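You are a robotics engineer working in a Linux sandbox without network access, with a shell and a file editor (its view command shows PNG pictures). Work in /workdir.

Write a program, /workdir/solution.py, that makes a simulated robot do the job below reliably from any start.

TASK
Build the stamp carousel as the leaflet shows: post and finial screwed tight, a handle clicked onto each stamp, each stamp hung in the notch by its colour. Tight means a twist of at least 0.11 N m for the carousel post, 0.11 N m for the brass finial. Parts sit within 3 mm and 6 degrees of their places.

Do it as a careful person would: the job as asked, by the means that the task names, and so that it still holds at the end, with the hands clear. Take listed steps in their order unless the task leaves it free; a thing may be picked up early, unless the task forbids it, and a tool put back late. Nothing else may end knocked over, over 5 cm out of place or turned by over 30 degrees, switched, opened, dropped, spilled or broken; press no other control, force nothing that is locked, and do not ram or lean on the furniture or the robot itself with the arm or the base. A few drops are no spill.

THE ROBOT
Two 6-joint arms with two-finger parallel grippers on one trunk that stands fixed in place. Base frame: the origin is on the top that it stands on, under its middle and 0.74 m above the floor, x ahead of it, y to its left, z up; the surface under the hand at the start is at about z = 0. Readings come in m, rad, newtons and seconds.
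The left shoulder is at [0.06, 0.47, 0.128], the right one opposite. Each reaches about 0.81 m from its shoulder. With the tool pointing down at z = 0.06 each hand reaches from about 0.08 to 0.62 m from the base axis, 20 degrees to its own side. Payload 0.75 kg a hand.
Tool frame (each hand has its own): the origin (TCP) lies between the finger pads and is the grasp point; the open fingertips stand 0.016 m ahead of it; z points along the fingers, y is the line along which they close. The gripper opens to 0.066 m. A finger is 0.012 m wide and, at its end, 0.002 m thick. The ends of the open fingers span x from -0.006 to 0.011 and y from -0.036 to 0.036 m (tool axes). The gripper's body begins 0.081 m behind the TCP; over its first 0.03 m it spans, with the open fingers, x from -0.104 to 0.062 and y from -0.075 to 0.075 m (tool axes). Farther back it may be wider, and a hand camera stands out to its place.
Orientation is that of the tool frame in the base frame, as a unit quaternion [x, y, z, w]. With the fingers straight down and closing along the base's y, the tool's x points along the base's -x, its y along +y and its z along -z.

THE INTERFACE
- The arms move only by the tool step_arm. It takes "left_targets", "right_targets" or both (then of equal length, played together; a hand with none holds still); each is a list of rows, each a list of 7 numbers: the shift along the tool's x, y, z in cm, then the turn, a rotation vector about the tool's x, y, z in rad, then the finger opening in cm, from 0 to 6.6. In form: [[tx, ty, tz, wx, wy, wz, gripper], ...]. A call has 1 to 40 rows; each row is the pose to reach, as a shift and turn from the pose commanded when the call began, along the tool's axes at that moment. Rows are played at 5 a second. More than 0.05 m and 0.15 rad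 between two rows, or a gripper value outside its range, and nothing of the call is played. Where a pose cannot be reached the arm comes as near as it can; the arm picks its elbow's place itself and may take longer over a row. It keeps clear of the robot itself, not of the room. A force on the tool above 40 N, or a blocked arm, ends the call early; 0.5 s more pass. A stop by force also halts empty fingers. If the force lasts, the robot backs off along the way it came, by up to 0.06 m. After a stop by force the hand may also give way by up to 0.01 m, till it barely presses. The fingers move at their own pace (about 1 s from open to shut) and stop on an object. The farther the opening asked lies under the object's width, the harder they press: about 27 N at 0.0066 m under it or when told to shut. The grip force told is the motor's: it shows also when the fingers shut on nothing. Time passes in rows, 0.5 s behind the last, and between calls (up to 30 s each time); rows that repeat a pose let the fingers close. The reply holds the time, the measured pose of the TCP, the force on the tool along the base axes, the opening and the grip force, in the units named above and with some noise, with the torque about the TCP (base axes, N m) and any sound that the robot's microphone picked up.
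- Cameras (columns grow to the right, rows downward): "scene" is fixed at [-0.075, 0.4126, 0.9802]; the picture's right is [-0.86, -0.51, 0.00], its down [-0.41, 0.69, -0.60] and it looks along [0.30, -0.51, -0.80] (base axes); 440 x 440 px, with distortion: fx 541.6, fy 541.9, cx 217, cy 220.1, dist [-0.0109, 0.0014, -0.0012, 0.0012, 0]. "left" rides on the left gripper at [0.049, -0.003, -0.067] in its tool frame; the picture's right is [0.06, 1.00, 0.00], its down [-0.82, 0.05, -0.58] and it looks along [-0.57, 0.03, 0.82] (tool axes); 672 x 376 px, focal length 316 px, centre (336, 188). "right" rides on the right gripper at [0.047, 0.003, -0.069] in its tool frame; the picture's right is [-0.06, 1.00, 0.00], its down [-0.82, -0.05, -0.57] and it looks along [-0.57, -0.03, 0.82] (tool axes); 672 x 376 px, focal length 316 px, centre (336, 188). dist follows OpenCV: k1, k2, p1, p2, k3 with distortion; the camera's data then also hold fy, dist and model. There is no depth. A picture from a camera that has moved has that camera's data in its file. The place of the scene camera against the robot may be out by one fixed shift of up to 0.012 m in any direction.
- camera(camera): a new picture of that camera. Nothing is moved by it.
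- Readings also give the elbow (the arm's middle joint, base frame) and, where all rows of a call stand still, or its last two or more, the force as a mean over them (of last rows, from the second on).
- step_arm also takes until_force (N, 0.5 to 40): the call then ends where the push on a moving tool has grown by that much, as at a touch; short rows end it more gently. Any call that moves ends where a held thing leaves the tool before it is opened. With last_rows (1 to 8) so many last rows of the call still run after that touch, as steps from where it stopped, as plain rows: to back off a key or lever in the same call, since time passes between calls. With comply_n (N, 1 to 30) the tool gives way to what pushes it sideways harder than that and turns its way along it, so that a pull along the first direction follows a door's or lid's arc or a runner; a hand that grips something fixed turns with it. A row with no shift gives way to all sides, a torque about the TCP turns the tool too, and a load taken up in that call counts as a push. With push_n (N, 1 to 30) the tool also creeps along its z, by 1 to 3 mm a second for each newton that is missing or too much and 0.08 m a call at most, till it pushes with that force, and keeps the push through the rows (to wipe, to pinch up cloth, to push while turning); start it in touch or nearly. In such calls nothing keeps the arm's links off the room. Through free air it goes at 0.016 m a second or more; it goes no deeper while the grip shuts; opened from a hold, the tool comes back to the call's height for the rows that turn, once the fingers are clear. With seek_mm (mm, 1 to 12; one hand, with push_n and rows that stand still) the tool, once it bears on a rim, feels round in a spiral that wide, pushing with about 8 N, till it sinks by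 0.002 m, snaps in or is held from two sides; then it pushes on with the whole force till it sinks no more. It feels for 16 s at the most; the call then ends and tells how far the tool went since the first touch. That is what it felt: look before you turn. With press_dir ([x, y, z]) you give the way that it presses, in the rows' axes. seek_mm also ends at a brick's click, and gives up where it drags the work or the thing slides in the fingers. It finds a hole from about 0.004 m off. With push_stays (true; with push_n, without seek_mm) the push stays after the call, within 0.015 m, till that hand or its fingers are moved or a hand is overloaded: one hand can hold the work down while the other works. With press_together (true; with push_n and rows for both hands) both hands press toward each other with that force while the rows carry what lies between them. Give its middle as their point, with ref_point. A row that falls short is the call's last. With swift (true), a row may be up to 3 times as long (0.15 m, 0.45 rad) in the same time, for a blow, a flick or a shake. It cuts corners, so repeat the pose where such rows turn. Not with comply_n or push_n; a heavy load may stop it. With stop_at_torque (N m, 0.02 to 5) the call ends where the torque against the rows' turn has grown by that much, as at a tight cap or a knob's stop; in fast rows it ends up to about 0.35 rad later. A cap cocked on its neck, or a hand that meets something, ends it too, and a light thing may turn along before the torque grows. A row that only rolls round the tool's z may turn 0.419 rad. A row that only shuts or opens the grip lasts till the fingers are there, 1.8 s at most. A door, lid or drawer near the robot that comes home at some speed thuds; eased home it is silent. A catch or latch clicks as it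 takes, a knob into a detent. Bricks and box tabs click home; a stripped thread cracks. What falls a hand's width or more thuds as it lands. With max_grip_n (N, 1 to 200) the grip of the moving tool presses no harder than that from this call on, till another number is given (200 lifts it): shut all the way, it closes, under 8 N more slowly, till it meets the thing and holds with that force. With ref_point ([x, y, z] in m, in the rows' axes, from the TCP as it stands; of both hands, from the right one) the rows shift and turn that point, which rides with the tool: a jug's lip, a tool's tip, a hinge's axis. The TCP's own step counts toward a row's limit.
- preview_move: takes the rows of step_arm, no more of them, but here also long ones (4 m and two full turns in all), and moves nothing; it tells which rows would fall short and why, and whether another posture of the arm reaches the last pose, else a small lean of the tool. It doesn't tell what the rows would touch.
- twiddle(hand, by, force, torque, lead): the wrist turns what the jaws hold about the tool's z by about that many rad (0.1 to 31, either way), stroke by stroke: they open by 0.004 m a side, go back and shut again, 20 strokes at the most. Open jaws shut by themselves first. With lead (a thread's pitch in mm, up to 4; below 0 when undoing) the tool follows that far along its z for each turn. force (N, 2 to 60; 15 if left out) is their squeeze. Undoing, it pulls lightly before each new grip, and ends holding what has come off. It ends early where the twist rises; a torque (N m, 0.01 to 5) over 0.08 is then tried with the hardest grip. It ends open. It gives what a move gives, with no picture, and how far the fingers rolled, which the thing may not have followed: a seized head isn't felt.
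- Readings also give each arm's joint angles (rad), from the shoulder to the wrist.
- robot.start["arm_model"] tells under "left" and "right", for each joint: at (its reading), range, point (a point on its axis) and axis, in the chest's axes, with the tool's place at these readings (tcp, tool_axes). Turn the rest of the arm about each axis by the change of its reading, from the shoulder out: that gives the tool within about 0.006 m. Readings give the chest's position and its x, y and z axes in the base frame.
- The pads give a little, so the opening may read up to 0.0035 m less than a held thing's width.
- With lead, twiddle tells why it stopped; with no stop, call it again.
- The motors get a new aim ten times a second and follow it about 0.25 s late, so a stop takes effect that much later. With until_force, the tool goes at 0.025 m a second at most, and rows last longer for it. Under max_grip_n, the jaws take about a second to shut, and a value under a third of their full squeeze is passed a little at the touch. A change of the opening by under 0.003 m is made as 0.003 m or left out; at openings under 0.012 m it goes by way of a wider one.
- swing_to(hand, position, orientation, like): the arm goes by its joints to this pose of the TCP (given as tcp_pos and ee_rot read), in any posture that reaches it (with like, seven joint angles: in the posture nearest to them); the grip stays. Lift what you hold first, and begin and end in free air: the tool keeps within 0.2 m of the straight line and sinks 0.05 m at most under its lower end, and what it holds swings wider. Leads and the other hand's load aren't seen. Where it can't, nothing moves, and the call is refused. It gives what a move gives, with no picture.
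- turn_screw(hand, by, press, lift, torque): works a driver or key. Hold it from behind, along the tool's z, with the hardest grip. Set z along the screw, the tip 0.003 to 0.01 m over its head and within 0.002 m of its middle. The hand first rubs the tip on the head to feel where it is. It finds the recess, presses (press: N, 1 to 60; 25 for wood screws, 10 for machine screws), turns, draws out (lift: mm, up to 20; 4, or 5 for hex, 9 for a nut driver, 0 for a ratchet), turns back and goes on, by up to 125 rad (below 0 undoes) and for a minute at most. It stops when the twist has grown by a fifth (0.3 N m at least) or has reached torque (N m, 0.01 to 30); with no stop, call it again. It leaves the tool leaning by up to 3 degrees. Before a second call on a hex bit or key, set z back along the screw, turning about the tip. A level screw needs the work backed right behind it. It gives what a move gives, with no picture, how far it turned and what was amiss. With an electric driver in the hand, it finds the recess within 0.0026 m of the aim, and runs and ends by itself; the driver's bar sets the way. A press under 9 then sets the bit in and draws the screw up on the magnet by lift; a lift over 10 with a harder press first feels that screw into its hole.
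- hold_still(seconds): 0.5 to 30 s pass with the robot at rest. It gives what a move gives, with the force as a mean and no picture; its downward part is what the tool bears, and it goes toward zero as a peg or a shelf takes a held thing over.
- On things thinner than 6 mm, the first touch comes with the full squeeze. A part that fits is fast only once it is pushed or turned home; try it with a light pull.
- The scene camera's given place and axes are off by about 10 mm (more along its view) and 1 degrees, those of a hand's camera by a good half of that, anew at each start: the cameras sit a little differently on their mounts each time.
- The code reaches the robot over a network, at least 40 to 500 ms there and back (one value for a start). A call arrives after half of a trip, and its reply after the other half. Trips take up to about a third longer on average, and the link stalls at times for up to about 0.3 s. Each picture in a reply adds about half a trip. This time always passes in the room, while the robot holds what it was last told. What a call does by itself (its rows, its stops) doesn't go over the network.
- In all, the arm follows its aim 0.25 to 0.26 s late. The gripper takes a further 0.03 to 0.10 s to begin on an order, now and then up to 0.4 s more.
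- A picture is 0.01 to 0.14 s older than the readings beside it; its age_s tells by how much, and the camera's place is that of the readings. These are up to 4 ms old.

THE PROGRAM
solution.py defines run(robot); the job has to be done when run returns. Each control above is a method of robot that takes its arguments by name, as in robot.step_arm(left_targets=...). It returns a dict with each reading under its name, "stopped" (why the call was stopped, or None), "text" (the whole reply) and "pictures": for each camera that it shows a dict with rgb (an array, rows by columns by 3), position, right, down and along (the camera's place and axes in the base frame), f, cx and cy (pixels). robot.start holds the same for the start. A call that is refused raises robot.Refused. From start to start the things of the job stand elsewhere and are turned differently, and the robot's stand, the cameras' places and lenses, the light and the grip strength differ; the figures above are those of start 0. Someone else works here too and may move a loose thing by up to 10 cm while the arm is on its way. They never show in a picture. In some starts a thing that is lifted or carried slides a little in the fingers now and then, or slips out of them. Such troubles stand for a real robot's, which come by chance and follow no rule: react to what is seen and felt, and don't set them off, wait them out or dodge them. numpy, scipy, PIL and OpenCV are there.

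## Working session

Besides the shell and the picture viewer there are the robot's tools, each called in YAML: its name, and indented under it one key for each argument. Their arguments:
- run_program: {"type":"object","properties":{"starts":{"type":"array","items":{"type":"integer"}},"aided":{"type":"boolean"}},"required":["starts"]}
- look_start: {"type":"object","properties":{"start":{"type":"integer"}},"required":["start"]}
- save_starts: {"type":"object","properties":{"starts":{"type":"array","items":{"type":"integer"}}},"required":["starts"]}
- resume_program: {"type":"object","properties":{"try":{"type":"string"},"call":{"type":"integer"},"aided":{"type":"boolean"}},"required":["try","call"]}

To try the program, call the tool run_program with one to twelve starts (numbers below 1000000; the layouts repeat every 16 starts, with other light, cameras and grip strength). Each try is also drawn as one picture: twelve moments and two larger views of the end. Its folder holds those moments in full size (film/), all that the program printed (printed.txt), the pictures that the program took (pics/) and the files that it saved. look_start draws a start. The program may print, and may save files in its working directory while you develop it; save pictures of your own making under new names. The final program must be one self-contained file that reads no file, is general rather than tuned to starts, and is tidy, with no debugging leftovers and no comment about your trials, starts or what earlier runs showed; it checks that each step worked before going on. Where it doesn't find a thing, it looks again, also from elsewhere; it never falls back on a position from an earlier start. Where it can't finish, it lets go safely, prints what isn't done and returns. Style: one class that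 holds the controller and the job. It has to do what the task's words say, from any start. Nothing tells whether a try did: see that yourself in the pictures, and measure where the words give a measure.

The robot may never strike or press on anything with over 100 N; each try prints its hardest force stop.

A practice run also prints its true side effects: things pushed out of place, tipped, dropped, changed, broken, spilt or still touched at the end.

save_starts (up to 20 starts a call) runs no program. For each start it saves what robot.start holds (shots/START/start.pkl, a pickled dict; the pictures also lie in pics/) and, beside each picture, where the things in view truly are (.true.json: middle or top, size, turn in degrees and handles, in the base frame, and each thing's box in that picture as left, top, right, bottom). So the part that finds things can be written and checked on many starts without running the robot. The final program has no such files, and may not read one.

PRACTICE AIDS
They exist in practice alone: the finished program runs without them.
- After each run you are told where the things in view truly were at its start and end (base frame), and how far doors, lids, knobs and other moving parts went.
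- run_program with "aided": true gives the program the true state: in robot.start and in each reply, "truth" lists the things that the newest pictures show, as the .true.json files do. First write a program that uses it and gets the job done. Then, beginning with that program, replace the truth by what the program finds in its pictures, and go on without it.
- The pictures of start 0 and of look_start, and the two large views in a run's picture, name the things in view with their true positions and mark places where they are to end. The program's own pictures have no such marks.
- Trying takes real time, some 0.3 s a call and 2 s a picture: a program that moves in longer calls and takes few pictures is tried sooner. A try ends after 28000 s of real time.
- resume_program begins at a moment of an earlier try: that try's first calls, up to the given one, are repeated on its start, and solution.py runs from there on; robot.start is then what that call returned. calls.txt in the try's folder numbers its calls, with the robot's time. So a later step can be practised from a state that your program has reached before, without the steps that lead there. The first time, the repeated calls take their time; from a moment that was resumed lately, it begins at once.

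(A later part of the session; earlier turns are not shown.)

```bash
cd /workdir; cat src/h_room.py src/i_plan.py src/j_move.py
```

```text
    # ---- the room

    def learn_mat(self, arm, views):
        cells = [project(view, CELLS[::4, ::4].reshape(-1, 3)) for view in views]
        tints = tint(np.concatenate([sample(view.image, p)[in_view(view, p)] for view, p in zip(views, cells)]))
        green = tints[(tints * np.exp(-2.1j)).real > .04]
        arm.mat = np.median(green.real) + 1j * np.median(green.imag)

    def map_leaflets(self, views):
        """The leaflets lean back in one plane: the one in which their print agrees between the pictures."""
        prints = []
        for view in views:
            grey, free = np.log(view.image[..., 1].astype(np.float32) + 20), (view.free > 0).astype(np.float32)
            fine, coarse = (cv2.GaussianBlur(grey * free, (0, 0), s) / (cv2.GaussianBlur(free, (0, 0), s) + 1e-3) for s in (2, 8))
            prints.append(np.clip(fine - coarse, -.15, .15) * free)

        def axes(yaw):
            return rot_z(yaw) @ rot_y(LEAFLET_LEAN)

        def pixels(view, plane, along, upward):
            frame = axes(plane[1])
            return project(view, [plane[0], 0, 0] + along[:, None] * frame[:, 1] + upward[:, None, None] * frame[:, 2])

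        def agreement(plane):
            grid = np.arange(-.42, .4, .007), np.arange(.01, .25, .007)
            layers = np.array([sample(image, pixels(view, plane, *grid), cv2.BORDER_CONSTANT) for view, image in zip(views, prints)])
            return (layers.sum(0) ** 2 - (layers ** 2).sum(0)).mean()

        plane = max(((d, yaw) for d in np.arange(.42, .66, .007) for yaw in np.arange(-.15, .16, .05)), key=agreement)
        for step in (1, .5, .25):
            plane = max(((plane[0] + d * step * .004, plane[1] + yaw * step * .02) for d in (-1, 0, 1) for yaw in (-1, 0, 1)), key=agreement)
        along, paper, seen = np.arange(-.6, .7, .003), 0, 0
        for view in views:
            where = pixels(view, plane, along, np.arange(.012, .09, .003))
            shown = in_view(view, where)
            paper, seen = paper + (shown & ~bare(view.arm, sample(view.image, where))).sum(0), seen + shown.sum(0)
        printed = cv2.morphologyEx((paper >= .7 * seen).astype(np.uint8), cv2.MORPH_OPEN, np.ones((5, 1)))
        printed = cv2.morphologyEx(printed, cv2.MORPH_CLOSE, np.ones((21, 1))).ravel()
        self.leaflets = []
        for first, last in np.nonzero(np.diff(np.r_[0, printed, 0]))[0].reshape(-1, 2):
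            if last - first > 20:
                low, high = along[first] - .003, along[last - 1] + .003
                centre = [plane[0], 0, 0] + axes(plane[1]) @ [.1, (low + high) / 2, .13]
                self.leaflets.append(Record(centre=centre, axes=axes(plane[1]), half=np.array([.1, (high - low) / 2, .18])))

    def plan_view(self, views, height, judge):
        """Each picture's verdict on each cell of the table at this height; not a number where it does not show the cell."""
        cells, solids, layers = CELLS.reshape(-1, 3) + UP * height, self.others(), []
        for view in views:
            pixels, layer = project(view, cells), np.full(len(cells), np.nan, np.float32)
            shown = np.nonzero(in_view(view, pixels) & (norm(cells - view.eye) < .5))[0]
            for chunk in np.array_split(shown, 8):
                chunk = chunk[~hidden(cells[chunk], view.eye, solids, .003)]
                layer[chunk] = judge(view.arm, sample(view.image, pixels[chunk]))
            layers.append(layer.reshape(CELLS.shape[:2]))
        return np.array(layers)

    def map_board(self, views):
        layers = self.plan_view(views, BOARD_TOP, lambda _, rgb: likeness('beech', rgb) - .5)
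        wood = (np.nansum(layers, 0) / (np.isfinite(layers).sum(0) + .5)).astype(np.float32)
        wood[CELLS[..., 0] > np.min([box.centre[0] for box in self.leaflets] + [1.]) - .14] = 0
        inner = np.array([(x, y, 0) for x in np.linspace(-1, 1, 21) for y in np.linspace(-1, 1, 15)]) * (BOARD_HALF - .002)
        edge = inner[(abs(inner[:, :2]) > BOARD_HALF[:2] - .003).any(1)]
        outer = edge * (BOARD_HALF + .005) / (BOARD_HALF - .002 + 1e-9)

        def cover(pose):
            inside, rim, outside = (sample(wood, cell_of(points @ rot_z(pose[2]).T + [*pose[:2], 0])).mean() for points in (inner, edge, outer))
            return inside + rim - outside

        middle = CELLS[np.unravel_index(cv2.blur(wood, (33, 33)).argmax(), wood.shape)]
        pose = max((np.array([middle[0] + x, middle[1] + y, yaw]) for x in (-.02, 0, .02) for y in (-.02, 0, .02)
                    for yaw in np.arange(18) * np.pi / 18), key=cover)
        for step in (.008, .008, .004, .004, .002, .002, .001, .001):
            pose = max((pose + (np.array(move) - 1) * [step, step, step * 10] for move in np.ndindex(3, 3, 3)), key=cover)
        self.boards = [Record(centre=np.array([*pose[:2], BOARD_TOP / 2]), axes=rot_z(pose[2]), half=BOARD_HALF)] if cover(pose) > .3 else []

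    def map_clutter(self, views):
        """Whatever else lies on the mat, as each cell's distance from it and from all that has not been seen."""
        def empty(arm, rgb):
            _, chroma, value = shades(rgb)
            return bare(arm, rgb) | (chroma < .25) & (value > 190)

        layers = self.plan_view(views, 0, empty)
        cells, looks = CELLS.reshape(-1, 3), np.isfinite(layers).sum(0)
        known = np.min([solid_distance(cells, solids_of([thing])) for thing in self.things] + [np.ones(len(cells))]
                       + [box_distance(cells, box) - .006 for box in self.boards + self.leaflets], axis=0).reshape(looks.shape) < .012
        taken = np.where(looks > 0, np.nansum(layers > .5, 0) < .2 * looks + .1, self.clutter == 0) & ~known
        taken = cv2.morphologyEx(taken.astype(np.uint8), cv2.MORPH_OPEN, np.ones((4, 4)))
        unseen = cv2.morphologyEx(((looks == 0) & (self.unknown == 0) & ~known).astype(np.uint8), cv2.MORPH_OPEN, np.ones((7, 7)))
        self.clutter, self.unknown = (cv2.distanceTransform(1 - mask, cv2.DIST_L2, 5) * CELL for mask in (taken, taken | unseen))

    def map_room(self, views):
        self.calibrate(views)
        for arm in self.arms:
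            self.learn_mat(arm, [view for view in views if view.arm is arm])
        self.map_leaflets(views)
        for _ in range(2):
            self.take_stock(views)
            self.measure_all(views, .003, (6, 3, 2))
        self.map_board(views)
        self.map_clutter(views)

    # ---- planning

    def scene(self, *ignored):
        pegs = [(*(board.centre + board.axes @ peg), *UP, .0035, .008) for board in self.boards for peg in BOARD_PEGS]
        return np.r_[solids_of(thing for thing in self.parts if not among(thing, ignored)), ROBOT, np.reshape(pegs, (-1, 8))]

    def load(self, arm):
        """The parts in a hand, in the tool's frame."""
        hold = arm.held
        return [] if not hold else [hold, block_of(hold, hold.thing.block.kind)] if hold.thing.block else [hold]

    def gaps(self, scene, chain, balls):
        """The room between the arm and the parts, the table, the clutter, the leaflets and the board."""
        forearm = np.linspace(chain.points[2], chain.points[3], 8)
        points, radii = np.r_[chain.p + balls[:, :3] @ chain.R.T, forearm], np.r_[balls[:, 3], [.04] * 8]
        low = (points[:, 2] - radii).min()
        tops = np.maximum(scene[:, 2], scene[:, 2] + scene[:, 5] * scene[:, 7]) + scene[:, 6] * np.hypot(scene[:, 3], scene[:, 4])
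        found = [solid_distance(points, scene[tops > low - .03]), 1.5 * points[:, 2],
                 np.hypot(sample(self.clutter, cell_of(points)), np.maximum(points[:, 2] - CLUTTER_TOP, 0))]
        return np.array([(distance - radii).min() for distance in found + [box_distance(points, box) for box in self.leaflets + self.boards]])

    def crowding(self, scene, chain, opening):
        gaps = self.gaps(scene, chain, hand_balls(round(opening * 1000)))
        return np.inf if gaps.min() < self.least_gap else 3 * (np.maximum(1 - gaps / .008, 0) ** 2).sum()

    def best_grip(self, arm, hold, place, scene, bound=np.inf, via=UP * .035, toward=0 * UP, roll=None):
        """The best pose in which the hand has this hold on a part at this place, or None. The arm must also reach the pose shifted
        by via; the camera is to look toward the given direction, and the last joint is to stand near roll."""
        _, first = bring(hold, place.o, place.a, np.eye(3))
        R = Rotation.from_rotvec(np.outer(np.arange(36) * np.pi / 18, place.a)).as_matrix() @ first
        p = place.o - R @ hold.o
        q, shifted = inverse(arm, p, R), inverse(arm, p + via, R)
        costs = (hold.price + (strain(q, R) + strain(shifted, R)) / 2 + .06 * abs(q[:, 5] - (roll or arm.q[5]))
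                 + norm(toward) + R[..., 0] @ (toward + self.whim))
        usable = (R[:, 2, 2] < -.35) & (abs(R[:, 2, 1]) < .6) & (np.minimum(q, shifted)[:, 4] > .35) & (abs(q[:, 5]) < 2.8)
        costs, best = np.where(usable & np.isfinite(costs), costs, np.inf), None
        for i in np.argsort(costs):
            for play, price in ((.013, 0), (.006, .7)):
                if costs[i] + price < bound:
                    opening = PARTS[hold.kind].width[1] + play + .01 * abs(hold.skew)
                    cost = costs[i] + price + self.crowding(scene, forward(arm, q[i]), opening)
                    if cost < bound:
                        best, bound = Record(arm=arm, hold=hold, place=place, p=p[i], R=R[i], opening=opening, cost=cost), cost
        return best

    def top_grip(self, thing, bound=np.inf):
        return self.best_grip(self.right, hold_of(thing.kind), thing, self.scene(thing, thing.block), bound)

    def suits(self, site, radius=.1):
        """Whether the right arm can work on a carousel that stands here: over its axis, and this far out all round it."""
        places = [(site + UP * height, (0,)) for height in (.026, .095)]
        places += [(site + level(angle) * radius + UP * NOTCH[2], (0, .26, -.26)) for angle in np.arange(12) * np.pi / 6]
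        return all(any(self.best_grip(self.right, hold_of('handle', lean), Record(o=origin, a=UP), ROBOT, 3) for lean in leans)
                   for origin, leans in places)

    def room_at(self, cells, scene):
        return np.min([solid_distance(cells + UP * .005, scene), sample(self.unknown, cell_of(cells))]
                      + [box_distance(cells, box) for box in self.boards + self.leaflets], axis=0)

    def free_places(self, kind, height, standing, scene):
        """Ways for a part to stand or lie on the mat with room round it, each with a price for how well they suit the right arm."""
        cells, site = CELLS[::5, ::5].reshape(-1, 3), self.foot.o * FLAT if self.site is None else self.site
        if kind == 'foot':
            return [Record(kind=kind, o=site, a=UP, price=0)]
        room = self.room_at(cells, scene) - max(PARTS[kind].core[0] - .018, 0)
        from_foot, reach = norm(cells - site) - .06 * (kind == 'wheel'), norm(cells[:, :2] - self.right.shoulder[:2])
        prices = (3 * np.maximum(1 - room / .06, 0) ** 2 + 25 * np.maximum(reach - .46, 0) + 25 * np.maximum(.24 - reach, 0)
                  + 30 * np.maximum(.17 - from_foot, 0) + 20 * np.maximum(.2 - norm(cells), 0) + 2 * norm(cells - [.28, -.12, 0]))
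        usable = (room > (.028 if standing else .04)) & (from_foot > .125) & (reach < .66) & (cells[:, 0] > .1)
        chosen, places, model = np.zeros((0, 3)), [], PARTS[kind]
        for i in np.argsort(prices):
            if usable[i] and len(chosen) < 50 and (norm(chosen - cells[i]) > .035).all():
                chosen = np.r_[chosen, cells[i:i + 1]]
                if standing:
                    poses, leans = [(cells[i] + UP * height, UP)], [0]
                else:
                    tilt, leans = np.radians(96) if height else [tilt for _, tilt in model.rests if tilt][0], np.radians([52, -52])
                    axes = [level(yaw) * np.sin(tilt) + UP * np.cos(tilt) for yaw in np.arange(8) * np.pi / 4]
                    poses = [(cells[i] + UP * max(model.core[0], .0125) - axis * (model.core[1] - [.015, .015, 0]), axis) for axis in axes]
                for origin, axis in poses:
                    place = Record(kind=kind, o=origin, a=axis)
                    grips = [self.best_grip(self.right, hold_of(kind, lean), place, scene, 3) for lean in leans]
                    place.price = prices[i] + min([grip.cost for grip in grips if grip] + [7])
                    places.append(place)
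        return sorted(places, key=lambda place: place.price)

    def best_place(self, arm, hold, places, scene, bound=14.):
        best = None
        for place in places:
            grip = place.price < bound and self.best_grip(arm, hold, place, scene, bound - place.price)
            if grip:
                grip.cost += place.price
                best, bound = grip, grip.cost
        return best

    def best_move(self, things):
        """The cheapest way to take one of these like things and set it down where the right arm can go on with it: the grip,
        and the places that are free for it. None if there is no way."""
        kind, height, options = things[0].kind, BLOCK_TOP if things[0].block else 0, []
        for thing in things:
            scene = self.scene(thing, thing.block)
            holds = ([(lean, 0, 0) for lean in (0, 15, -15, 28, -28, 40, -40)] if upright(thing) else
                     [(lean * sign, skew, shallow) for lean in (45, 52, 59, 66, 78, 90, 105, 120) for sign in (1, -1)
                      for skew in (0, .35, -.35) for shallow in (0, .003)])
            for arm in self.arms:
                for lean, skew, shallow in holds:
                    grip = self.best_grip(arm, hold_of(kind, np.radians(lean), skew, shallow), thing, scene, 16)
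                    if grip:
                        cost = grip.cost + .5 * (arm is self.left)
                        options += [(cost, grip, True)] * (abs(lean) < 70) + [(cost + 4, grip, False)] * (not upright(thing))
        scene = self.scene(*things, things[0].block) if len(things) == 1 else self.scene()
        places, prices, best, bound = {}, {}, None, np.inf
        for cost, grip, standing in sorted(options, key=lambda option: option[0]):
            if cost + .6 >= bound:
                break
            if standing not in places:
                places[standing] = self.free_places(kind, height, standing, scene)
            key = grip.arm.name, grip.hold.lean, standing
            if key not in prices:
                place = self.best_place(grip.arm, hold_of(kind, grip.hold.lean), places[standing], scene, min(14, bound - cost))
                prices[key] = place.cost if place else np.inf
            if cost + prices[key] < bound:
                best, bound = (grip, standing), cost + prices[key]
        return best

    # ---- moving

    def send(self, arm, rows, **options):
        """Plays rows, and tells why they ended early if they did."""
        rows = [[*map(float, row), min(6.6, 100 * float(arm.opening))] for row in rows]
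        self.read(self.robot.step_arm(**{arm.name + '_targets': rows}, **options))
        arm.parked = False
        stop = self.reply['stopped'] or 'out of reach' in self.reply['text'] and 'out of reach'
        if stop:
            arm.aim = arm.q + slack(arm, arm.q)[0]
        if arm.held and arm.width < .5 * PARTS[arm.held.kind].width[0]:
            hold, arm.held = arm.held, None
            raise Trouble(f'the {hold.kind} has slipped out of the hand')
        return stop

    def command(self, arm, aims):
        """Plays these aims for the joints."""
        aims = subdivide(arm, [arm.aim] + aims, .047, .142)
        for first in range(0, len(aims), 40):
            start, batch = forward(arm, arm.aim), aims[first:first + 40]
            arm.aim, chains = batch[-1], [forward(arm, aim) for aim in batch]
            stop = self.send(arm, [np.r_[(chain.p - start.p) @ start.R * 100, rotvec(start.R.T @ chain.R)] for chain in chains])
            if stop:
                raise Trouble(f'the {arm.name} arm was stopped: {stop}')

    def play(self, arm, path, touching=False):
        """Takes the joints through these postures, aiming beyond each by what they are known to trail."""
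        first, last, aims = arm.q, arm.q, [arm.aim]
        for q in path:
            moved = abs(q - last) > .001
            arm.side, last = np.where(moved, np.sign(q - last), arm.side), np.where(moved, q, last)
            sag, friction = slack(arm, q)
            aims.append(np.where(moved, q + sag + arm.side * friction, aims[-1]))
        self.command(arm, aims[1:] + aims[-1:])
        if not touching:
            sag, friction = slack(arm, arm.q)
            lag = arm.aim - arm.q - sag
            miss = lag - np.where(abs(arm.q - first) > .004, arm.side * friction, np.clip(lag, -friction, friction))
            arm.aim = arm.aim - miss + np.clip(.7 * miss, -.006, .006)

    def line(self, arm, p, R, step=.02, touching=False):
        """Takes the tool straight to a pose."""
        now = true_chain(arm, arm.q)
        turn = rotvec(now.R.T @ R)
        shares = np.linspace(0, 1, int(max(norm(p - now.p) / step, norm(turn) / .12)) + 2)[1:]
        path = [solve(arm, now.p + (p - now.p) * share, now.R @ rotation(turn * share)) for share in shares]
        if any(q is None for q in path) or abs(np.diff([arm.q] + path, axis=0)).max() > 1:
            raise Trouble(f'the {arm.name} arm cannot reach along a line')
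        self.play(arm, path, touching)

    def settle(self, arm, p, R, tolerance=.001, tries=3, step=.02):
        """Goes to a pose and corrects what the arm falls short by; tells what is left."""
        for _ in range(tries):
            self.line(arm, p, R, step)
            miss = true_chain(arm, arm.q).p - p
            if norm(miss) < tolerance:
                break
        return miss

    def rise(self, arm, height, step=.02):
        """Lifts the tool between the pads, by less where the arm does not reach."""
        now = true_chain(arm, arm.q)
        for share in (1, .7, .4):
            p = now.p + upward(now.R) * height * share
            if solve(arm, p, now.R) is not None:
                return self.line(arm, p, now.R, step)

    def raised(self, arm, q, height):
        """The posture with the tool lifted to this height, and drawn toward the shoulder as far as need be."""
        now = true_chain(arm, q)
        for pull in np.arange(0, .2, .01):
            lifted = solve(arm, now.p + UP * max(0, height - now.p[2]) + unit((arm.shoulder - now.p) * FLAT) * pull, now.R)
            if lifted is not None and lifted[2] > min(q[2] - .01, .5) and abs(lifted - q).max() < 1.5:
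                return lifted
        return q

    def travel(self, arm, goal):
        """Goes to a posture by the lowest way that keeps the hand, and what it holds, clear of everything."""
        scene = self.scene()
        carried = [np.c_[hold.o + PARTS[hold.kind].rims @ turning(UP, hold.a).T, np.full(len(PARTS[hold.kind].rims), .004)]
                   for hold in self.load(arm)]
        balls = np.concatenate([hand_balls(round(1000 * (arm.width if arm.held else arm.opening)))] + carried)
        ends = [true_chain(arm, q) for q in (arm.q, goal)]
        spare = [self.gaps(scene, chain, balls) - .003 for chain in ends]
        best, best_margin = None, -np.inf
        for height in [0] + [min(end.p[2] for end in ends) + lift for lift in (.03, .06, .09, .12, .16, .2)]:
            corners = [arm.q, self.raised(arm, arm.q, height), self.raised(arm, goal, height), goal] if height else [arm.q, goal]
            margin = np.inf
            for chain in (true_chain(arm, q) for q in subdivide(arm, corners, .02, .15)):
                needed = np.min([gaps + .3 * norm(chain.p - end.p) for gaps, end in zip(spare, ends)] + [0 * spare[0] + .022], axis=0)
                margin = min(margin, (self.gaps(scene, chain, balls) - needed).min())
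            if margin > best_margin:
                best, best_margin = corners, margin
            if margin > 0:
                break
        legs = [subdivide(arm, leg, .04, .135) for leg in zip(best, best[1:]) if abs(leg[1] - leg[0]).max() > 1e-3]
        if legs:
            self.play(arm, [q for leg in legs for q in leg + leg[-1:]][:-1])

    def go(self, arm, p, R):
        goal = solve(arm, p, R)
        if goal is None:
            raise Trouble(f'the {arm.name} arm cannot reach a pose')
        self.travel(arm, goal)

    def park(self, arm):
        if not arm.parked:
            self.travel(arm, station(arm, REST[arm.name]))
            arm.parked = True

    def use(self, arm):
        """Gets the other arm out of this one's way."""
        self.park(self.arms[1 - arm.index])

    def grip(self, arm, opening):
        arm.opening = opening
        self.send(arm, [np.zeros(6)])

    def roll(self, arm, angle, sink=0., step=.4, **options):
        """Turns the tool about its own z, and moves it along z."""
        arm.aim = arm.aim + [0, 0, 0, 0, 0, angle]
        shares = np.linspace(0, 1, int(abs(angle) / step) + 2)[1:]
        return self.send(arm, np.outer(shares, [0, 0, 100 * sink, 0, 0, angle]), **options)

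    def press(self, arm, *forces):
        """Presses straight down with the fingertips with these forces in turn, by aiming each joint beyond where it stands."""
        chain, (sag, friction) = forward(arm, arm.q), slack(arm, arm.q)
        levers = -cross(chain.axes, chain.p + chain.R[:, 2] * .016 - chain.points)[:, 2]
        self.command(arm, [arm.q + sag + GIVE * levers * force + friction * np.clip(levers * force / 2, -.6, .6) for force in forces])
```

```bash
cd /workdir; cat src/k_look.py src/l_hand.py
```

```text
    # ---- looking again

    def keep(self, view):
        """Adds a picture to the calibration and brings the places of the things in it up to date."""
        seen = []
        for thing in self.things:
            found = thing.spot and self.refit(view, thing, .005, (10, 6, 3, 2))
            if plain(found):
                self.note(view, thing, found)
                seen.append(thing)
        self.views.append(Record(arm=view.arm, q=view.q, load=view.load, sightings=view.sightings, chain=view.chain, eye=view.eye, R=view.R))
        self.adjust((6, 3))
        place_camera(view)
        for thing in seen:
            found = self.refit(view, thing, .005, (10, 6, 3, 2))
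            if plain(found, .6) and (norm(found.moved[:2]) > .0015 + .006 * norm(found.o - view.eye) or norm(cross(found.a, thing.a)) > .1):
                del view.sightings[thing.spot.index]
                self.note(view, self.put(thing, found.o, found.a), found)
        return view

    def spot(self, view, thing):
        """The thing as this picture shows it, also if it has shifted a little."""
        for leeway, reaches, least in ((.003, (8, 5, 3, 2), .5), (.01, (24, 14, 8, 4, 2, 2), .7)):
            found = self.refit(view, thing, leeway, reaches)
            if found and found.score > least:
                return found
        self.doubts.append(core_of(thing))
        raise Trouble(f'the {thing.kind} is not where it was')

    def need(self, *things):
        if not all(thing.known for thing in things):
            raise Trouble(f"the {' and the '.join(thing.kind for thing in things if not thing.known)} cannot be found")

    def tour(self, twist=0.):
        """Pictures of the whole table, by one arm after the other."""
        views = []
        for arm in self.arms:
            self.use(arm)
            arm.opening = OPEN
            for goal in (station(arm, pose, twist) for pose in SURVEY[arm.name]):
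                if goal is not None:
                    self.travel(arm, goal)
                    views.append(self.snap(arm))
        return views

    def shows(self, views, thing):
        """Whether one of these pictures shows a thing where it should be."""
        nearest = sorted(views, key=lambda view: norm(view.eye - thing.o))
        return any(plain(self.refit(view, thing, .005, (8, 5, 3, 2)), .6) for view in nearest)

    def check_seat(self, views, thing, seat):
        """Notes whether a part sits on the carousel, as it also may after slipping from the hand."""
        self.forget(thing)
        if self.shows(views, Record(kind=thing.kind, o=self.anchor.o * FLAT + rot_z(self.wheel_yaw) @ seat, a=UP, block=thing.block)):
            self.seat(thing, seat)
        else:
            thing.done = False

    def review(self):
        """Looks over the table again, each time from other angles: drops what is not where it was and finds what is missing."""
        views = [self.keep(view) for view in self.tour((0, .6, -.6)[self.reviews % 3])]
        self.reviews += 1
        for view in views:
            place_camera(view)
        for thing in self.things:
            if thing.spot and (self.doubted(thing) or not self.shows(views, thing)):
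                self.forget(thing)
        self.find(self.anchor.kind, views)
        if self.anchor.known and self.shows(views, self.anchor):
            fitted = [(thing, UP * FITS[thing.kind][1:].mean()) for thing, base in zip(self.parts[1:4], self.parts)
                      if base.done and not thing.done and thing is not self.anchor]
            for thing, seat in fitted + [(handle, notch_of(handle.block.kind)) for handle in self.handles if handle.block]:
                if not thing.spot:
                    self.check_seat(views, thing, seat)
        for handle in self.handles:
            if not handle.known and handle.seat is None:
                handle.block = None
        self.take_stock(views)
        for thing in self.missing():
            if thing is not self.anchor:
                thing.o = NOWHERE
        self.map_clutter(views)

    def measure_hold(self, view):
        """Finds how the part sits in the hand, also if it has slid or swung, and tells where that puts it in the room."""
        hold, chain = view.arm.held, view.chain
        frame, expected, block = np.kron(np.eye(2), chain.R), in_room(hold.first, chain), hold.thing.block

        def fitted(place, spread, reaches):
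            if hold.kind == 'wheel':
                return fit_wheel(view, place, frame * np.square([.003, .001, .003, .03, .1, .3]) @ frame.T, solids_of([]))
            pieces = [place, block_of(place, block.kind)] if block else [place]
            return fit([view], pieces, frame * np.square(spread) @ frame.T, solids_of([]), reaches)

        found = fitted(expected, [.002, .001, .001, .015, .04, .01], (12, 7, 4, 2, 2))
        if not found or found.sharp.mean() < .7 or abs(found.moved @ frame)[2] > .0015:
            starts = [shifted(expected, chain.p, np.r_[UP * slide, chain.R[:, 1] * swing])
                      for slide in (0, -.005, -.01, .007, .014) for swing in (0, .3, -.3, .6, -.6, 1, -1, 1.4, -1.4)]
            tries = (fitted(start, [.004, .001, .005, .03, .2, .1], (20, 12, 7, 4, 2, 2)) for start in starts)
            slid = max((result for result in tries if result and result.sharp.mean() > .65), default=None,
                       key=lambda result: (result.sharp - .4).sum() * (1 - .15 * norm(result.a - expected.a)))
            if slid and (not found or (slid.sharp - .4).sum() > 1.1 * (found.sharp - .4).sum()):
                found, hold.first = slid, Record(kind=hold.kind, o=(slid.o - chain.p) @ chain.R, a=slid.a @ chain.R)
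        hold.seen = bool(found and found.sharp.mean() > .4)
        if hold.seen:
            hold.o, hold.a = (found.o - chain.p) @ chain.R, found.a @ chain.R
        return in_room(hold, chain)

    def check_hold(self, view):
        """The same, for work that cannot go on by a guess."""
        held = self.measure_hold(view)
        if not view.arm.held.seen:
            raise Trouble(f'the {held.kind} cannot be made out in the hand')
        return held

    # ---- handling

    def pick(self, grip, height=.025):
        """Looks at a part from close by, takes it as planned and lifts it a little."""
        arm, hold, thing, model = grip.arm, grip.hold, grip.place, PARTS[grip.hold.kind]
        self.use(arm)
        arm.opening, p, R = grip.opening, grip.p, grip.R
        lift = upward(R) * max(.03, top_of(thing) - (p + R[:, 2] * .016)[2] + .014)
        back = next((back for back in (.02, .01) if solve(arm, p + lift - R[:, 2] * back, R) is not None), 0)
        self.go(arm, p + lift - R[:, 2] * back, R)
        for _ in range(3):
            found = self.spot(self.keep(self.snap(arm)), thing)
            if norm(core_of(found) - (grip.p + grip.R @ (hold.o + hold.a * model.core[1]))) > .012 or found.a @ grip.R @ hold.a < .95:
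                raise Trouble(f'the {thing.kind} has been moved')
            origin, axis = (core_of(found) * FLAT + UP * thing.o[2], UP) if thing.a[2] > .999 else (found.o, found.a)
            (p, R), before = bring(hold, origin, axis, grip.R), p
            self.settle(arm, p + lift, R, .0015, 2)
            if norm(p - before) < .004:
                break
        if self.settle(arm, p, R, .0015, 2, .012) @ unit(lift) > .004:
            raise Trouble(f'the fingers do not get down round the {thing.kind}')
        self.grip(arm, 0)
        if not model.width[0] < arm.width < model.width[1] + .01 * abs(hold.skew):
            raise Trouble(f'the fingers have missed the {thing.kind}')
        now = true_chain(arm, arm.q)
        arm.held = Record(kind=thing.kind, thing=thing, o=(origin - now.p) @ now.R, a=axis @ now.R, skew=0, price=0, retreat=None)
        arm.held.o[1] -= (arm.held.o + arm.held.a * model.grasp[0])[1]
        arm.held.first = Record(**vars(arm.held))
        loose, thing.o = thing.seat is None, NOWHERE
        self.forget(thing)
        self.rise(arm, height, .012)
        if thing.block and loose:
            self.check_stamp(arm, Record(o=origin, a=axis))

    def check_stamp(self, arm, before):
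        """Makes sure that the block has come up with its handle."""
        view, handle = self.snap(arm), arm.held.thing
        held, block = in_room(arm.held, view.chain), handle.block
        lifted, left = (fit([view], [block_of(place, block.kind)], [.002] * 3 + [.03] * 3, solids_of([held]), (8, 5, 3, 2))
                        for place in (held, before))
        if left and left.score > max(.5, lifted.score if lifted else 0):
            handle.block, block.done = None, False
            self.put(block, left.o, left.a)
            raise Trouble(f'the handle has come off the {block.kind} block')
        self.measure_hold(view)

    def held_height(self, arm):
        return in_room(arm.held, true_chain(arm, arm.q)).o[2]

    def lower(self, arm, floor, step=.004):
        """Lowers the tool in short steps till it has sunk to this height or sinks no more; tells by how much it fell short."""
        now = start = true_chain(arm, arm.q)
        while now.p[2] > floor + .001:
            before = now.p[2]
            self.line(arm, start.p * FLAT + UP * max(before - step, floor - .001), start.R, touching=True)
            now = true_chain(arm, arm.q)
            if before - now.p[2] < .0009:
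                break
        return now.p[2] - floor

    def lower_held(self, arm, height):
        """The same for the bottom of the part in the hand."""
        return self.lower(arm, true_chain(arm, arm.q).p[2] + height - self.held_height(arm))

    def release(self, arm, opening, place=None):
        """Stops pressing, lets go and lifts the fingers off the part; tells where that was."""
        now = true_chain(arm, arm.q)
        place, arm.held = place or in_room(arm.held, now), None
        self.press(arm, 0)
        self.grip(arm, opening)
        self.rise(arm, max(.035, top_of(place) - (now.p + now.R[:, 2] * .016)[2] + .018), .015)
        return place

    def set_down(self, arm, standing):
        """Sets what the hand holds on a free place; lying if it cannot be stood."""
        hold, thing, scene = arm.held, arm.held.thing, self.scene()
        places = self.free_places(hold.kind, BLOCK_TOP if thing.block else 0, standing, scene)
        for _ in range(3):
            grip = self.best_place(arm, hold, places, scene)
            if not grip:
                break
            self.go(arm, grip.p + UP * .02, grip.R)
            self.measure_hold(self.snap(arm))
            p, R = bring(hold, grip.place.o, grip.place.a, grip.R)
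            q = solve(arm, p, R)
            if q is not None and norm(rotvec(R @ grip.R.T)) < .4 and self.gaps(scene, true_chain(arm, q), hand_balls(40)).min() > 0:
                self.settle(arm, p + UP * .003, R, .0015, 2, .012)
                if self.lower(arm, p[2] - .002) < .008:
                    place = self.release(arm, grip.opening)
                    self.put(thing, place.o * FLAT + UP * grip.place.o[2], grip.place.a)
                    return self.keep(self.snap(arm))
                self.rise(arm, .03)
                places = [place for place in places if norm(place.o - grip.place.o) > .05]
        return self.set_down(arm, False) if standing and hold.kind not in ('foot', 'wheel') else self.let_go(arm)

    def let_go(self, arm):
        """Lowers what the hand holds to the mat just as it hangs."""
        poses = [solve(arm, place.o + UP * .11, facing(heading(place.o - arm.shoulder)))
                 for place in self.free_places(arm.held.kind, 0, True, self.scene())]
        self.travel(arm, next((q for q in poses if q is not None), station(arm, REST[arm.name])))
        self.lower(arm, .02)
        raise Trouble(f'the {self.release(arm, .05).kind} could not be set down as planned')

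    def relocate(self, things):
        """Moves one of these like things to where the right arm can go on with it."""
        for self.least_gap in (.0015, -.001, -.004):
            move = self.best_move(things)
            if move:
                break
        self.least_gap = .0015
        if not move:
            raise Trouble(f'no {things[0].kind} can be taken where it is')
        self.pick(move[0])
        self.set_down(move[0].arm, move[1])

    def fetch(self, things):
        """Takes one of these like things from above with the right hand, after standing it within reach if need be."""
        for _ in range(4):
            grips = [self.top_grip(thing, 3) for thing in things if upright(thing)]
            if any(grips):
                return self.pick(min(filter(None, grips), key=lambda grip: grip.cost))
            self.relocate(things)
        raise Trouble(f'no {things[0].kind} could be stood up within reach')

    # ---- fitting

    def grip_over(self, hold, base):
        """The pose in which the right hand has a part over the pin that it goes onto."""
        rim, rest, _ = FITS[hold.kind]
        over = Record(o=base.o * FLAT + UP * (rim + .016), a=UP)
        grip = self.best_grip(self.right, hold, over, self.scene(), via=UP * (rest - rim - .016), roll=-2 * (hold.kind in PITCH))
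        if not grip:
            raise Trouble(f'the {hold.kind} cannot be brought over the {base.kind}')
        return grip.p, grip.R

    def align(self, locate, ledge):
        """Brings the part in the right hand just above this height, over the point that locate finds in a picture."""
        arm = self.right
        for clearance in (.008, .004, .003, .003, .003):
            view = self.snap(arm)
            held, target = self.check_hold(view), locate(view) * FLAT
            if norm(held.o * FLAT - target) < .0006 and held.o[2] < ledge + .006:
                break
            self.line(arm, *bring(arm.held, target + UP * (ledge + clearance), UP, view.chain.R))

    def insert(self, base):
        """Puts the part in the right hand onto the pin that stands on this base."""
        arm, hold = self.right, self.right.held
        (rim, rest, _), over = FITS[hold.kind], self.grip_over(hold, base)
        self.go(arm, *over)
        hold.retreat = over
        for offset in SPIRAL * .0012:
            self.align(lambda view: core_of(self.spot(view, base)) + offset, rim)
            self.lower_held(arm, rest - .001)
            if self.measure_hold(self.snap(arm)).o[2] < rest + .003:
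                return
            self.rise(arm, rim + .006 - self.held_height(arm), .01)
        raise Trouble(f'the {hold.kind} does not go onto the {base.kind}')

    def thread_wheel(self, tip, R):
        """Lowers the wheel onto the post, which it hides, and feels round where it is caught on the tip or the shoulder."""
        arm, (ledge, rest, _) = self.right, FITS['wheel']
        over, offsets = bring(arm.held, tip * FLAT + UP * (ledge + .016), UP, R), list(SPIRAL * .0035)
        self.go(arm, *over)
        arm.held.retreat = over
        while offsets:
            aim = tip + offsets.pop(0)
            self.align(lambda view: aim, ledge)
            self.lower_held(arm, rest - .011)
            held = self.measure_hold(self.snap(arm))
            if held.o[2] < rest - .007:
                break
            if held.o[2] < rest + .003:
                return
            if held.o[2] < ledge - .006:
                ledge, tip, offsets = held.o[2], held.o, list(SPIRAL[1:] * .0018)
            self.rise(arm, ledge + .005 - self.held_height(arm), .01)
        raise Trouble('the wheel does not go onto the post')

    def regrip(self, thing, roll):
        """Takes a new grip on a part that sits on the carousel's axis, and presses it down so that the foot stays still."""
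        arm, model = self.right, PARTS[thing.kind]
        self.press(arm, 0)
        self.grip(arm, model.width[1] + .01)
        self.roll(arm, roll - arm.q[5])
        view = self.keep(self.snap(arm))
        origin = self.spot(view, self.anchor).o * FLAT + UP * (FITS[thing.kind][2] + .001)
        p, R = bring(hold_of(thing.kind), origin, UP, view.chain.R)
        for _ in range(2):
            self.settle(arm, p, R, .0015)
            self.grip(arm, 0)
            if model.width[0] < arm.width < model.width[1]:
                return self.bear_down(arm)
            self.grip(arm, model.width[1] + .01)
            p = p + UP * .002
        raise Trouble(f'the fingers have missed the {thing.kind}')

    def bear_down(self, arm):
        now = true_chain(arm, arm.q)
        self.line(arm, now.p - UP * .003, now.R, touching=True)

    def tighten(self, thing):
        """Turns a part on in small steps with a fresh grip; tells whether the twist rose well above what counts as tight."""
        self.regrip(thing, .5)
        firm = 0
        for step in range(14):
            self.roll(self.right, .1, step=.035)
            torque = self.reply['right_torque'][2]
            firm += torque > .16
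            if firm > 4 or firm > 1 and torque > .24:
                return True
            if step > 6 and torque < .11:
                break
        return False

    def screw(self, thing):
        """Turns a part stroke by stroke till it is tight."""
        arm, (_, rest, home), lead = self.right, FITS[thing.kind], PITCH[thing.kind] / (2 * np.pi)
        turned = 0.
        for _ in range(24):
            if arm.q[5] > 2 or arm.opening:
                self.regrip(thing, -2.75)
            before = arm.q[5]
            stop = self.roll(arm, 2.75 - before, (2.75 - before) * lead, stop_at_torque=.13)
            turned += arm.q[5] - before
            if (stop or self.reply['right_torque'][2] > .11) and self.tighten(thing):
                return
            if turned * lead > 2.5 * (rest - home):
                break
        raise Trouble(f'the {thing.kind} does not get tight')

    def click(self, handle):
        """Presses a handle that stands on its block home with the shut fingers."""
        arm, tips = self.right, Record(kind='handle', o=mm([3.5, 0, 16 + 56]), a=-UP, skew=0, price=0)
        grip = self.best_grip(arm, tips, handle, self.scene(handle, handle.block))
        if not grip:
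            return self.relocate([handle])
        self.use(arm)
        arm.opening = grip.opening
        self.go(arm, grip.p + UP * .018, grip.R)
        found = self.spot(self.keep(self.snap(arm)), handle)
        p, R = bring(tips, (found.o + found.a * .05) * FLAT + UP * BLOCK_TOP, UP, grip.R)
        self.grip(arm, 0)
        self.settle(arm, p + UP * .004, R)
        self.lower(arm, p[2] - .001)
        for force in (10, 15, 20, 25, 29):
            self.press(arm, force - 4, force, force)
            if 'snap' in str(self.reply.get('heard')):
                break
        self.press(arm, force / 2, 0)
        self.rise(arm, .02)
        handle.block.done = True

    def notch(self, handle, radius, wheel):
        """Where a stamp's handle hovers, this far out, on its way into the notch of its colour."""
        outward = unit(rot_z(self.wheel_yaw) @ notch_of(handle.block.kind) * FLAT)
        return Record(kind='handle', o=wheel.o * FLAT + outward * radius + UP * (NOTCH[2] + HOVER), a=UP, outward=outward)

    def notch_grip(self, handle, hold):
        entry = self.notch(handle, .1, self.wheel)
        return self.best_grip(self.right, hold, entry, self.scene(handle, handle.block), via=entry.outward * -.04, toward=entry.outward * -.8)

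    def slide_in(self, handle):
        """Guides the neck of the stamp in the right hand to the end of its notch."""
        arm, hold = self.right, self.right.held
        for _ in range(10):
            view = self.snap(arm)
            held, wheel = self.check_hold(view), self.spot(view, self.wheel)
            entry = self.notch(handle, .1, wheel)
            neck = held.o + held.a * .025 - wheel.o
            radius, aside = neck @ entry.outward, abs(cross(entry.outward, neck)[2])
            if aside > .025:
                raise Trouble('the wheel has been turned')
            hold.retreat = bring(hold, entry.o, UP, view.chain.R)
            if radius < NOTCH[0] + .0007 and aside < .002:
                return
            ready = radius < .078 or radius < .088 and aside < .0012 and abs(held.o[2] - entry.o[2]) < .002
            goal = max(radius - .016, NOTCH[0] - .002) if ready else max(radius - .012, .085)
            self.line(arm, *bring(hold, self.notch(handle, goal, wheel).o, UP, view.chain.R), .007, goal < .07)
        raise Trouble('the stamp does not go into its notch')
```

```bash
cd /workdir; cat src/m_job.py; for r in 0 1 12 13 14 15; do echo $r $(ls runs/027_start$r/pics | wc -l) $(wc -l < runs/027_start$r/calls.txt) $(stat -c %y runs/027_start$r/printed.txt); done; ls -la --time-style=full-iso runs/027_start1 | head -30
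```

```text
    # ---- the job

    def survey(self):
        views = self.tour()
        self.map_room(views)
        for view in views:
            view.image = view.free = None

    def clear_foot(self):
        """Moves away the loose parts that could not be reached under the wheel; and the foot, if it stands out of reach."""
        small, self.site = [self.post, self.finial] + self.blocks + self.handles, None
        if not self.suits(self.foot.o * FLAT):
            cells = CELLS[::5, ::5].reshape(-1, 3)
            cells = cells[self.room_at(cells, self.scene(self.foot, *small)) > .08]
            prices = norm(cells - self.foot.o) + sum(.02 * (norm(cells - thing.o) < .12) for thing in small)
            self.site = next((site for site in cells[np.argsort(prices)] if self.suits(site, .12)), None)
        for thing in small:
            least = .145 if thing.kind == 'handle' else .115 if thing is not self.post else .09 * (self.site is not None)
            if thing.spot and norm((core_of(thing) - (self.foot.o if self.site is None else self.site)) * FLAT) < least:
                self.relocate([thing])
        if self.site is not None:
            self.relocate([self.foot])
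            self.site = None

    def screw_on(self, thing):
        """Post or finial."""
        arm, (_, rest, home) = self.right, FITS[thing.kind]
        self.need(self.anchor, thing)
        if thing.seat is None:
            if thing is self.post:
                self.clear_foot()
            self.fetch([thing])
            self.insert(self.anchor)
            arm.held = None
            self.seat(thing, UP * rest)
            self.bear_down(arm)
        else:
            self.use(arm)
            arm.opening = OPEN
            self.go(arm, thing.o * FLAT + UP * (top_of(thing) + .035), facing(heading(thing.o - arm.shoulder)))
        self.screw(thing)
        self.seat(thing, UP * home)
        self.release(arm, .05, thing)
        found = self.refit(self.keep(self.snap(arm)), thing, .009, (12, 8, 5, 3, 2))
        if plain(found, .7) and found.o[2] > rest - .001:
            raise Trouble(f'the {thing.kind} has not gone down its thread')
        thing.done = True

    def put_wheel_on(self):
        arm = self.right
        self.need(self.anchor, self.wheel)
        if self.wheel.seat is None:
            self.use(arm)
            arm.opening = OPEN
            self.go(arm, *self.grip_over(hold_of('wheel'), self.foot))
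            view = self.keep(self.snap(arm))
            post = self.spot(view, self.post)
            tip = (post.o + post.a * .1 - view.eye) @ view.R
            self.fetch([self.wheel])
            place_camera(view)
            self.thread_wheel(view.eye + view.R @ tip, view.chain.R)
            self.release(arm, .05)
            self.seat(self.wheel, UP * FITS['wheel'][2])
            self.spot(self.keep(self.snap(arm)), self.wheel)
        self.wheel.done = True

    def handle_of(self, block):
        return next((handle for handle in self.handles if handle.block is block), None)

    def make_stamp(self, block):
        """Stands a handle on a block."""
        arm = self.right
        for _ in range(3):
            over = Record(o=block.o + UP * BLOCK_TOP, a=UP)
            if upright(block) and block.o[2] < .005 and self.best_grip(arm, hold_of('handle'), over, self.scene(block), 1.6):
                break
            self.relocate([block])
        loose = [handle for handle in self.handles if handle.known and not handle.block]
        if not loose:
            raise Trouble('no handle can be found')
        self.fetch(loose)
        handle = arm.held.thing
        self.insert(block)
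        place = self.release(arm, .04)
        handle.block, block.done = block, False
        self.put(handle, place.o * FLAT + UP * BLOCK_TOP)

    def check_notches(self, view):
        """Sees how well the hung stamps sit, as far as this picture shows them."""
        shift = self.spot(view, self.wheel).o - self.wheel.o
        for handle in self.handles:
            found = handle.seat is not None and self.refit(view, handle, .008, (10, 6, 3, 2))
            if found and found.shown > .6:
                miss = (core_of(found) - shift - core_of(handle)) * FLAT
                handle.done = found.score > .5 and norm(miss) < .0022 and norm(found.a[:2]) < .07

    def inspect(self):
        """Looks down on the wheel from two sides."""
        arm = self.right
        self.need(self.wheel)
        self.use(arm)
        arm.opening = OPEN
        for toward in heading(self.wheel.o - arm.shoulder) + np.array([-1.2, 1.2]):
            self.go(arm, self.wheel.o * FLAT - level(toward) * .04 + UP * .2, facing(toward, -.15))
            self.check_notches(self.keep(self.snap(arm)))

    def hang(self, handle):
        """Takes a stamp by its head, slides it into the notch of its colour and lets it down; or rights one that sits badly."""
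        arm, scene, options = self.right, self.scene(handle, handle.block), []
        for hold in (hold_of('handle', lean) for lean in np.radians([0, 15, -15, 28, -28])):
            give = self.notch_grip(handle, hold)
            take = give if handle.seat is not None else upright(handle) and self.best_grip(arm, hold, handle, scene, 4)
            if take and give:
                options.append((take.cost + give.cost + 2 * abs(hold.lean), take, give))
        if not options and handle.seat is None:
            return self.relocate([handle])
        if not options:
            raise Trouble('the notch is out of reach')
        _, take, give = min(options, key=lambda option: option[0])
        if handle.seat is None:
            self.pick(take)
            give = self.notch_grip(handle, arm.held) or give
            self.go(arm, give.p, give.R)
        else:
            take.p, take.place = take.p + handle.o - take.place.o, handle
            self.pick(take, .005)
        self.slide_in(handle)
        self.lower_held(arm, NOTCH[2] - .002)
        self.release(arm, .04)
        self.seat(handle, notch_of(handle.block.kind))
        self.check_notches(self.keep(self.snap(arm)))

    def add_stamp(self, block):
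        for _ in range(7):
            self.need(self.wheel, block)
            handle = self.handle_of(block)
            if not handle:
                self.make_stamp(block)
            elif handle.done:
                return
            elif upright(handle) and not block.done:
                self.click(handle)
            else:
                self.hang(handle)
        raise Trouble(f'the {block.kind} stamp is not hung yet')

    def free_hands(self):
        """Backs both hands out of what they were doing, and empties them."""
        for arm in self.arms:
            if arm.held:
                self.grip(arm, 0)
                retreat, arm.held.retreat = arm.held.retreat, None
                if retreat:
                    self.line(arm, *retreat, .01)
                self.set_down(arm, True)
            elif not arm.parked:
                self.grip(arm, max(arm.opening, arm.width + .012))
                self.rise(arm, .04)

    def attempt(self, step, tries=6):
        """Does a step. After any trouble the hands are freed and the table is looked over before anything else is done."""
        for count in range(tries):
            self.whim = level(2.4 * count) * (.4 if count else 0)
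            try:
                if self.shaken:
                    self.free_hands()
                    if self.views:
                        self.review()
                self.shaken = False
                step()
                return True
            except (Trouble, self.robot.Refused) as trouble:
                print('Trouble:', trouble)
                self.shaken = True
        return False

    def build(self):
        """The leaflet's steps in their order."""
        frame = self.survey, partial(self.screw_on, self.post), self.put_wheel_on, partial(self.screw_on, self.finial)
        if all(self.attempt(step) for step in frame):
            for _ in range(3):
                if self.attempt(self.inspect) and all(handle.done for handle in self.handles):
                    break
                for block in self.blocks:
                    self.attempt(partial(self.add_stamp, block))

    def run(self):
        self.build()
        for arm in self.arms:
            self.attempt(partial(self.park, arm))
        undone = [f'the {thing.kind}' for thing in self.parts[1:4] if not thing.done]
        undone += [f'the {block.kind} stamp' for block in self.blocks if not any(h.done and h.block is block for h in self.handles)]
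        print('Not done: ' + ', '.join(undone) if undone else 'The carousel is built.')


def run(robot):
    Carousel(robot).run()
0 1258 1843 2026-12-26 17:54:19.218461539 +0000
1 448 863 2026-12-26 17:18:12.562382349 +0000
12 750 1253 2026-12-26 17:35:19.802419894 +0000
13 4198 5345 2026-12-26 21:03:47.930877056 +0000
14 614 1126 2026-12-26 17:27:02.574401721 +0000
15 356 471 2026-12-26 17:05:03.746353519 +0000
total 105216
drwxr-xr-x  4 agent agent     4096 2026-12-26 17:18:55.238383909 +0000 .
drwxr-xr-x 49 agent agent     4096 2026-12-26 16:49:41.782319822 +0000 ..
-rw-r--r--  1 agent agent    17576 1970-01-01 00:00:00.000000000 +0000 calls.txt
drwxr-xr-x  2 agent agent     4096 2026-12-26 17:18:55.162383906 +0000 film
-rw-r--r--  1 agent agent  1236841 1970-01-01 00:00:00.000000000 +0000 film.png
-rw-r--r--  1 agent agent 84388362 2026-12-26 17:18:12.562382349 +0000 log.pkl
drwxr-xr-x  2 agent agent    20480 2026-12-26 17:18:12.548278426 +0000 pics
-rw-r--r--  1 agent agent      302 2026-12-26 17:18:12.562382349 +0000 printed.txt
-rw-r--r--  1 agent agent   105998 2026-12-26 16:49:12.039207838 +0000 solution.py
-rw-r--r--  1 agent agent   709026 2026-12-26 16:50:39.778884038 +0000 state0034.pkl
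-rw-r--r--  1 agent agent   724636 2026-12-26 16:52:53.094326814 +0000 state0102.pkl
-rw-r--r--  1 agent agent   730757 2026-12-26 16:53:46.775272842 +0000 state0131.pkl
-rw-r--r--  1 agent agent   739934 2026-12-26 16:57:02.933689980 +0000 state0219.pkl
-rw-r--r--  1 agent agent   744821 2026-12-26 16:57:11.490336258 +0000 state0223.pkl
-rw-r--r--  1 agent agent   753265 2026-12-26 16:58:16.197759114 +0000 state0261.pkl
-rw-r--r--  1 agent agent   755747 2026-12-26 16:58:32.554762769 +0000 state0273.pkl
-rw-r--r--  1 agent agent   759638 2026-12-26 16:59:18.779205483 +0000 state0298.pkl
-rw-r--r--  1 agent agent   769104 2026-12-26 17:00:24.738343321 +0000 state0333.pkl
-rw-r--r--  1 agent agent   772103 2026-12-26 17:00:41.374343929 +0000 state0344.pkl
-rw-r--r--  1 agent agent   776971 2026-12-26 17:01:31.762490967 +0000 state0370.pkl
-rw-r--r--  1 agent agent   788733 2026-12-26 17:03:28.810350049 +0000 state0428.pkl
-rw-r--r--  1 agent agent   790697 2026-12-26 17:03:47.202350721 +0000 state0440.pkl
-rw-r--r--  1 agent agent   794543 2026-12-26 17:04:39.390353543 +0000 state0465.pkl
-rw-r--r--  1 agent agent   803008 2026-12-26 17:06:26.166356531 +0000 state0518.pkl
-rw-r--r--  1 agent agent   804977 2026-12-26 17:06:42.430357126 +0000 state0530.pkl
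-rw-r--r--  1 agent agent   807148 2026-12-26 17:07:16.123017382 +0000 state0547.pkl
-rw-r--r--  1 agent agent   839738 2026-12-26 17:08:55.576253104 +0000 state0592.pkl
-rw-r--r--  1 agent agent   841968 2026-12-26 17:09:30.298363261 +0000 state0609.pkl
-rw-r--r--  1 agent agent   873902 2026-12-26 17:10:59.330366515 +0000 state0652.pkl
```

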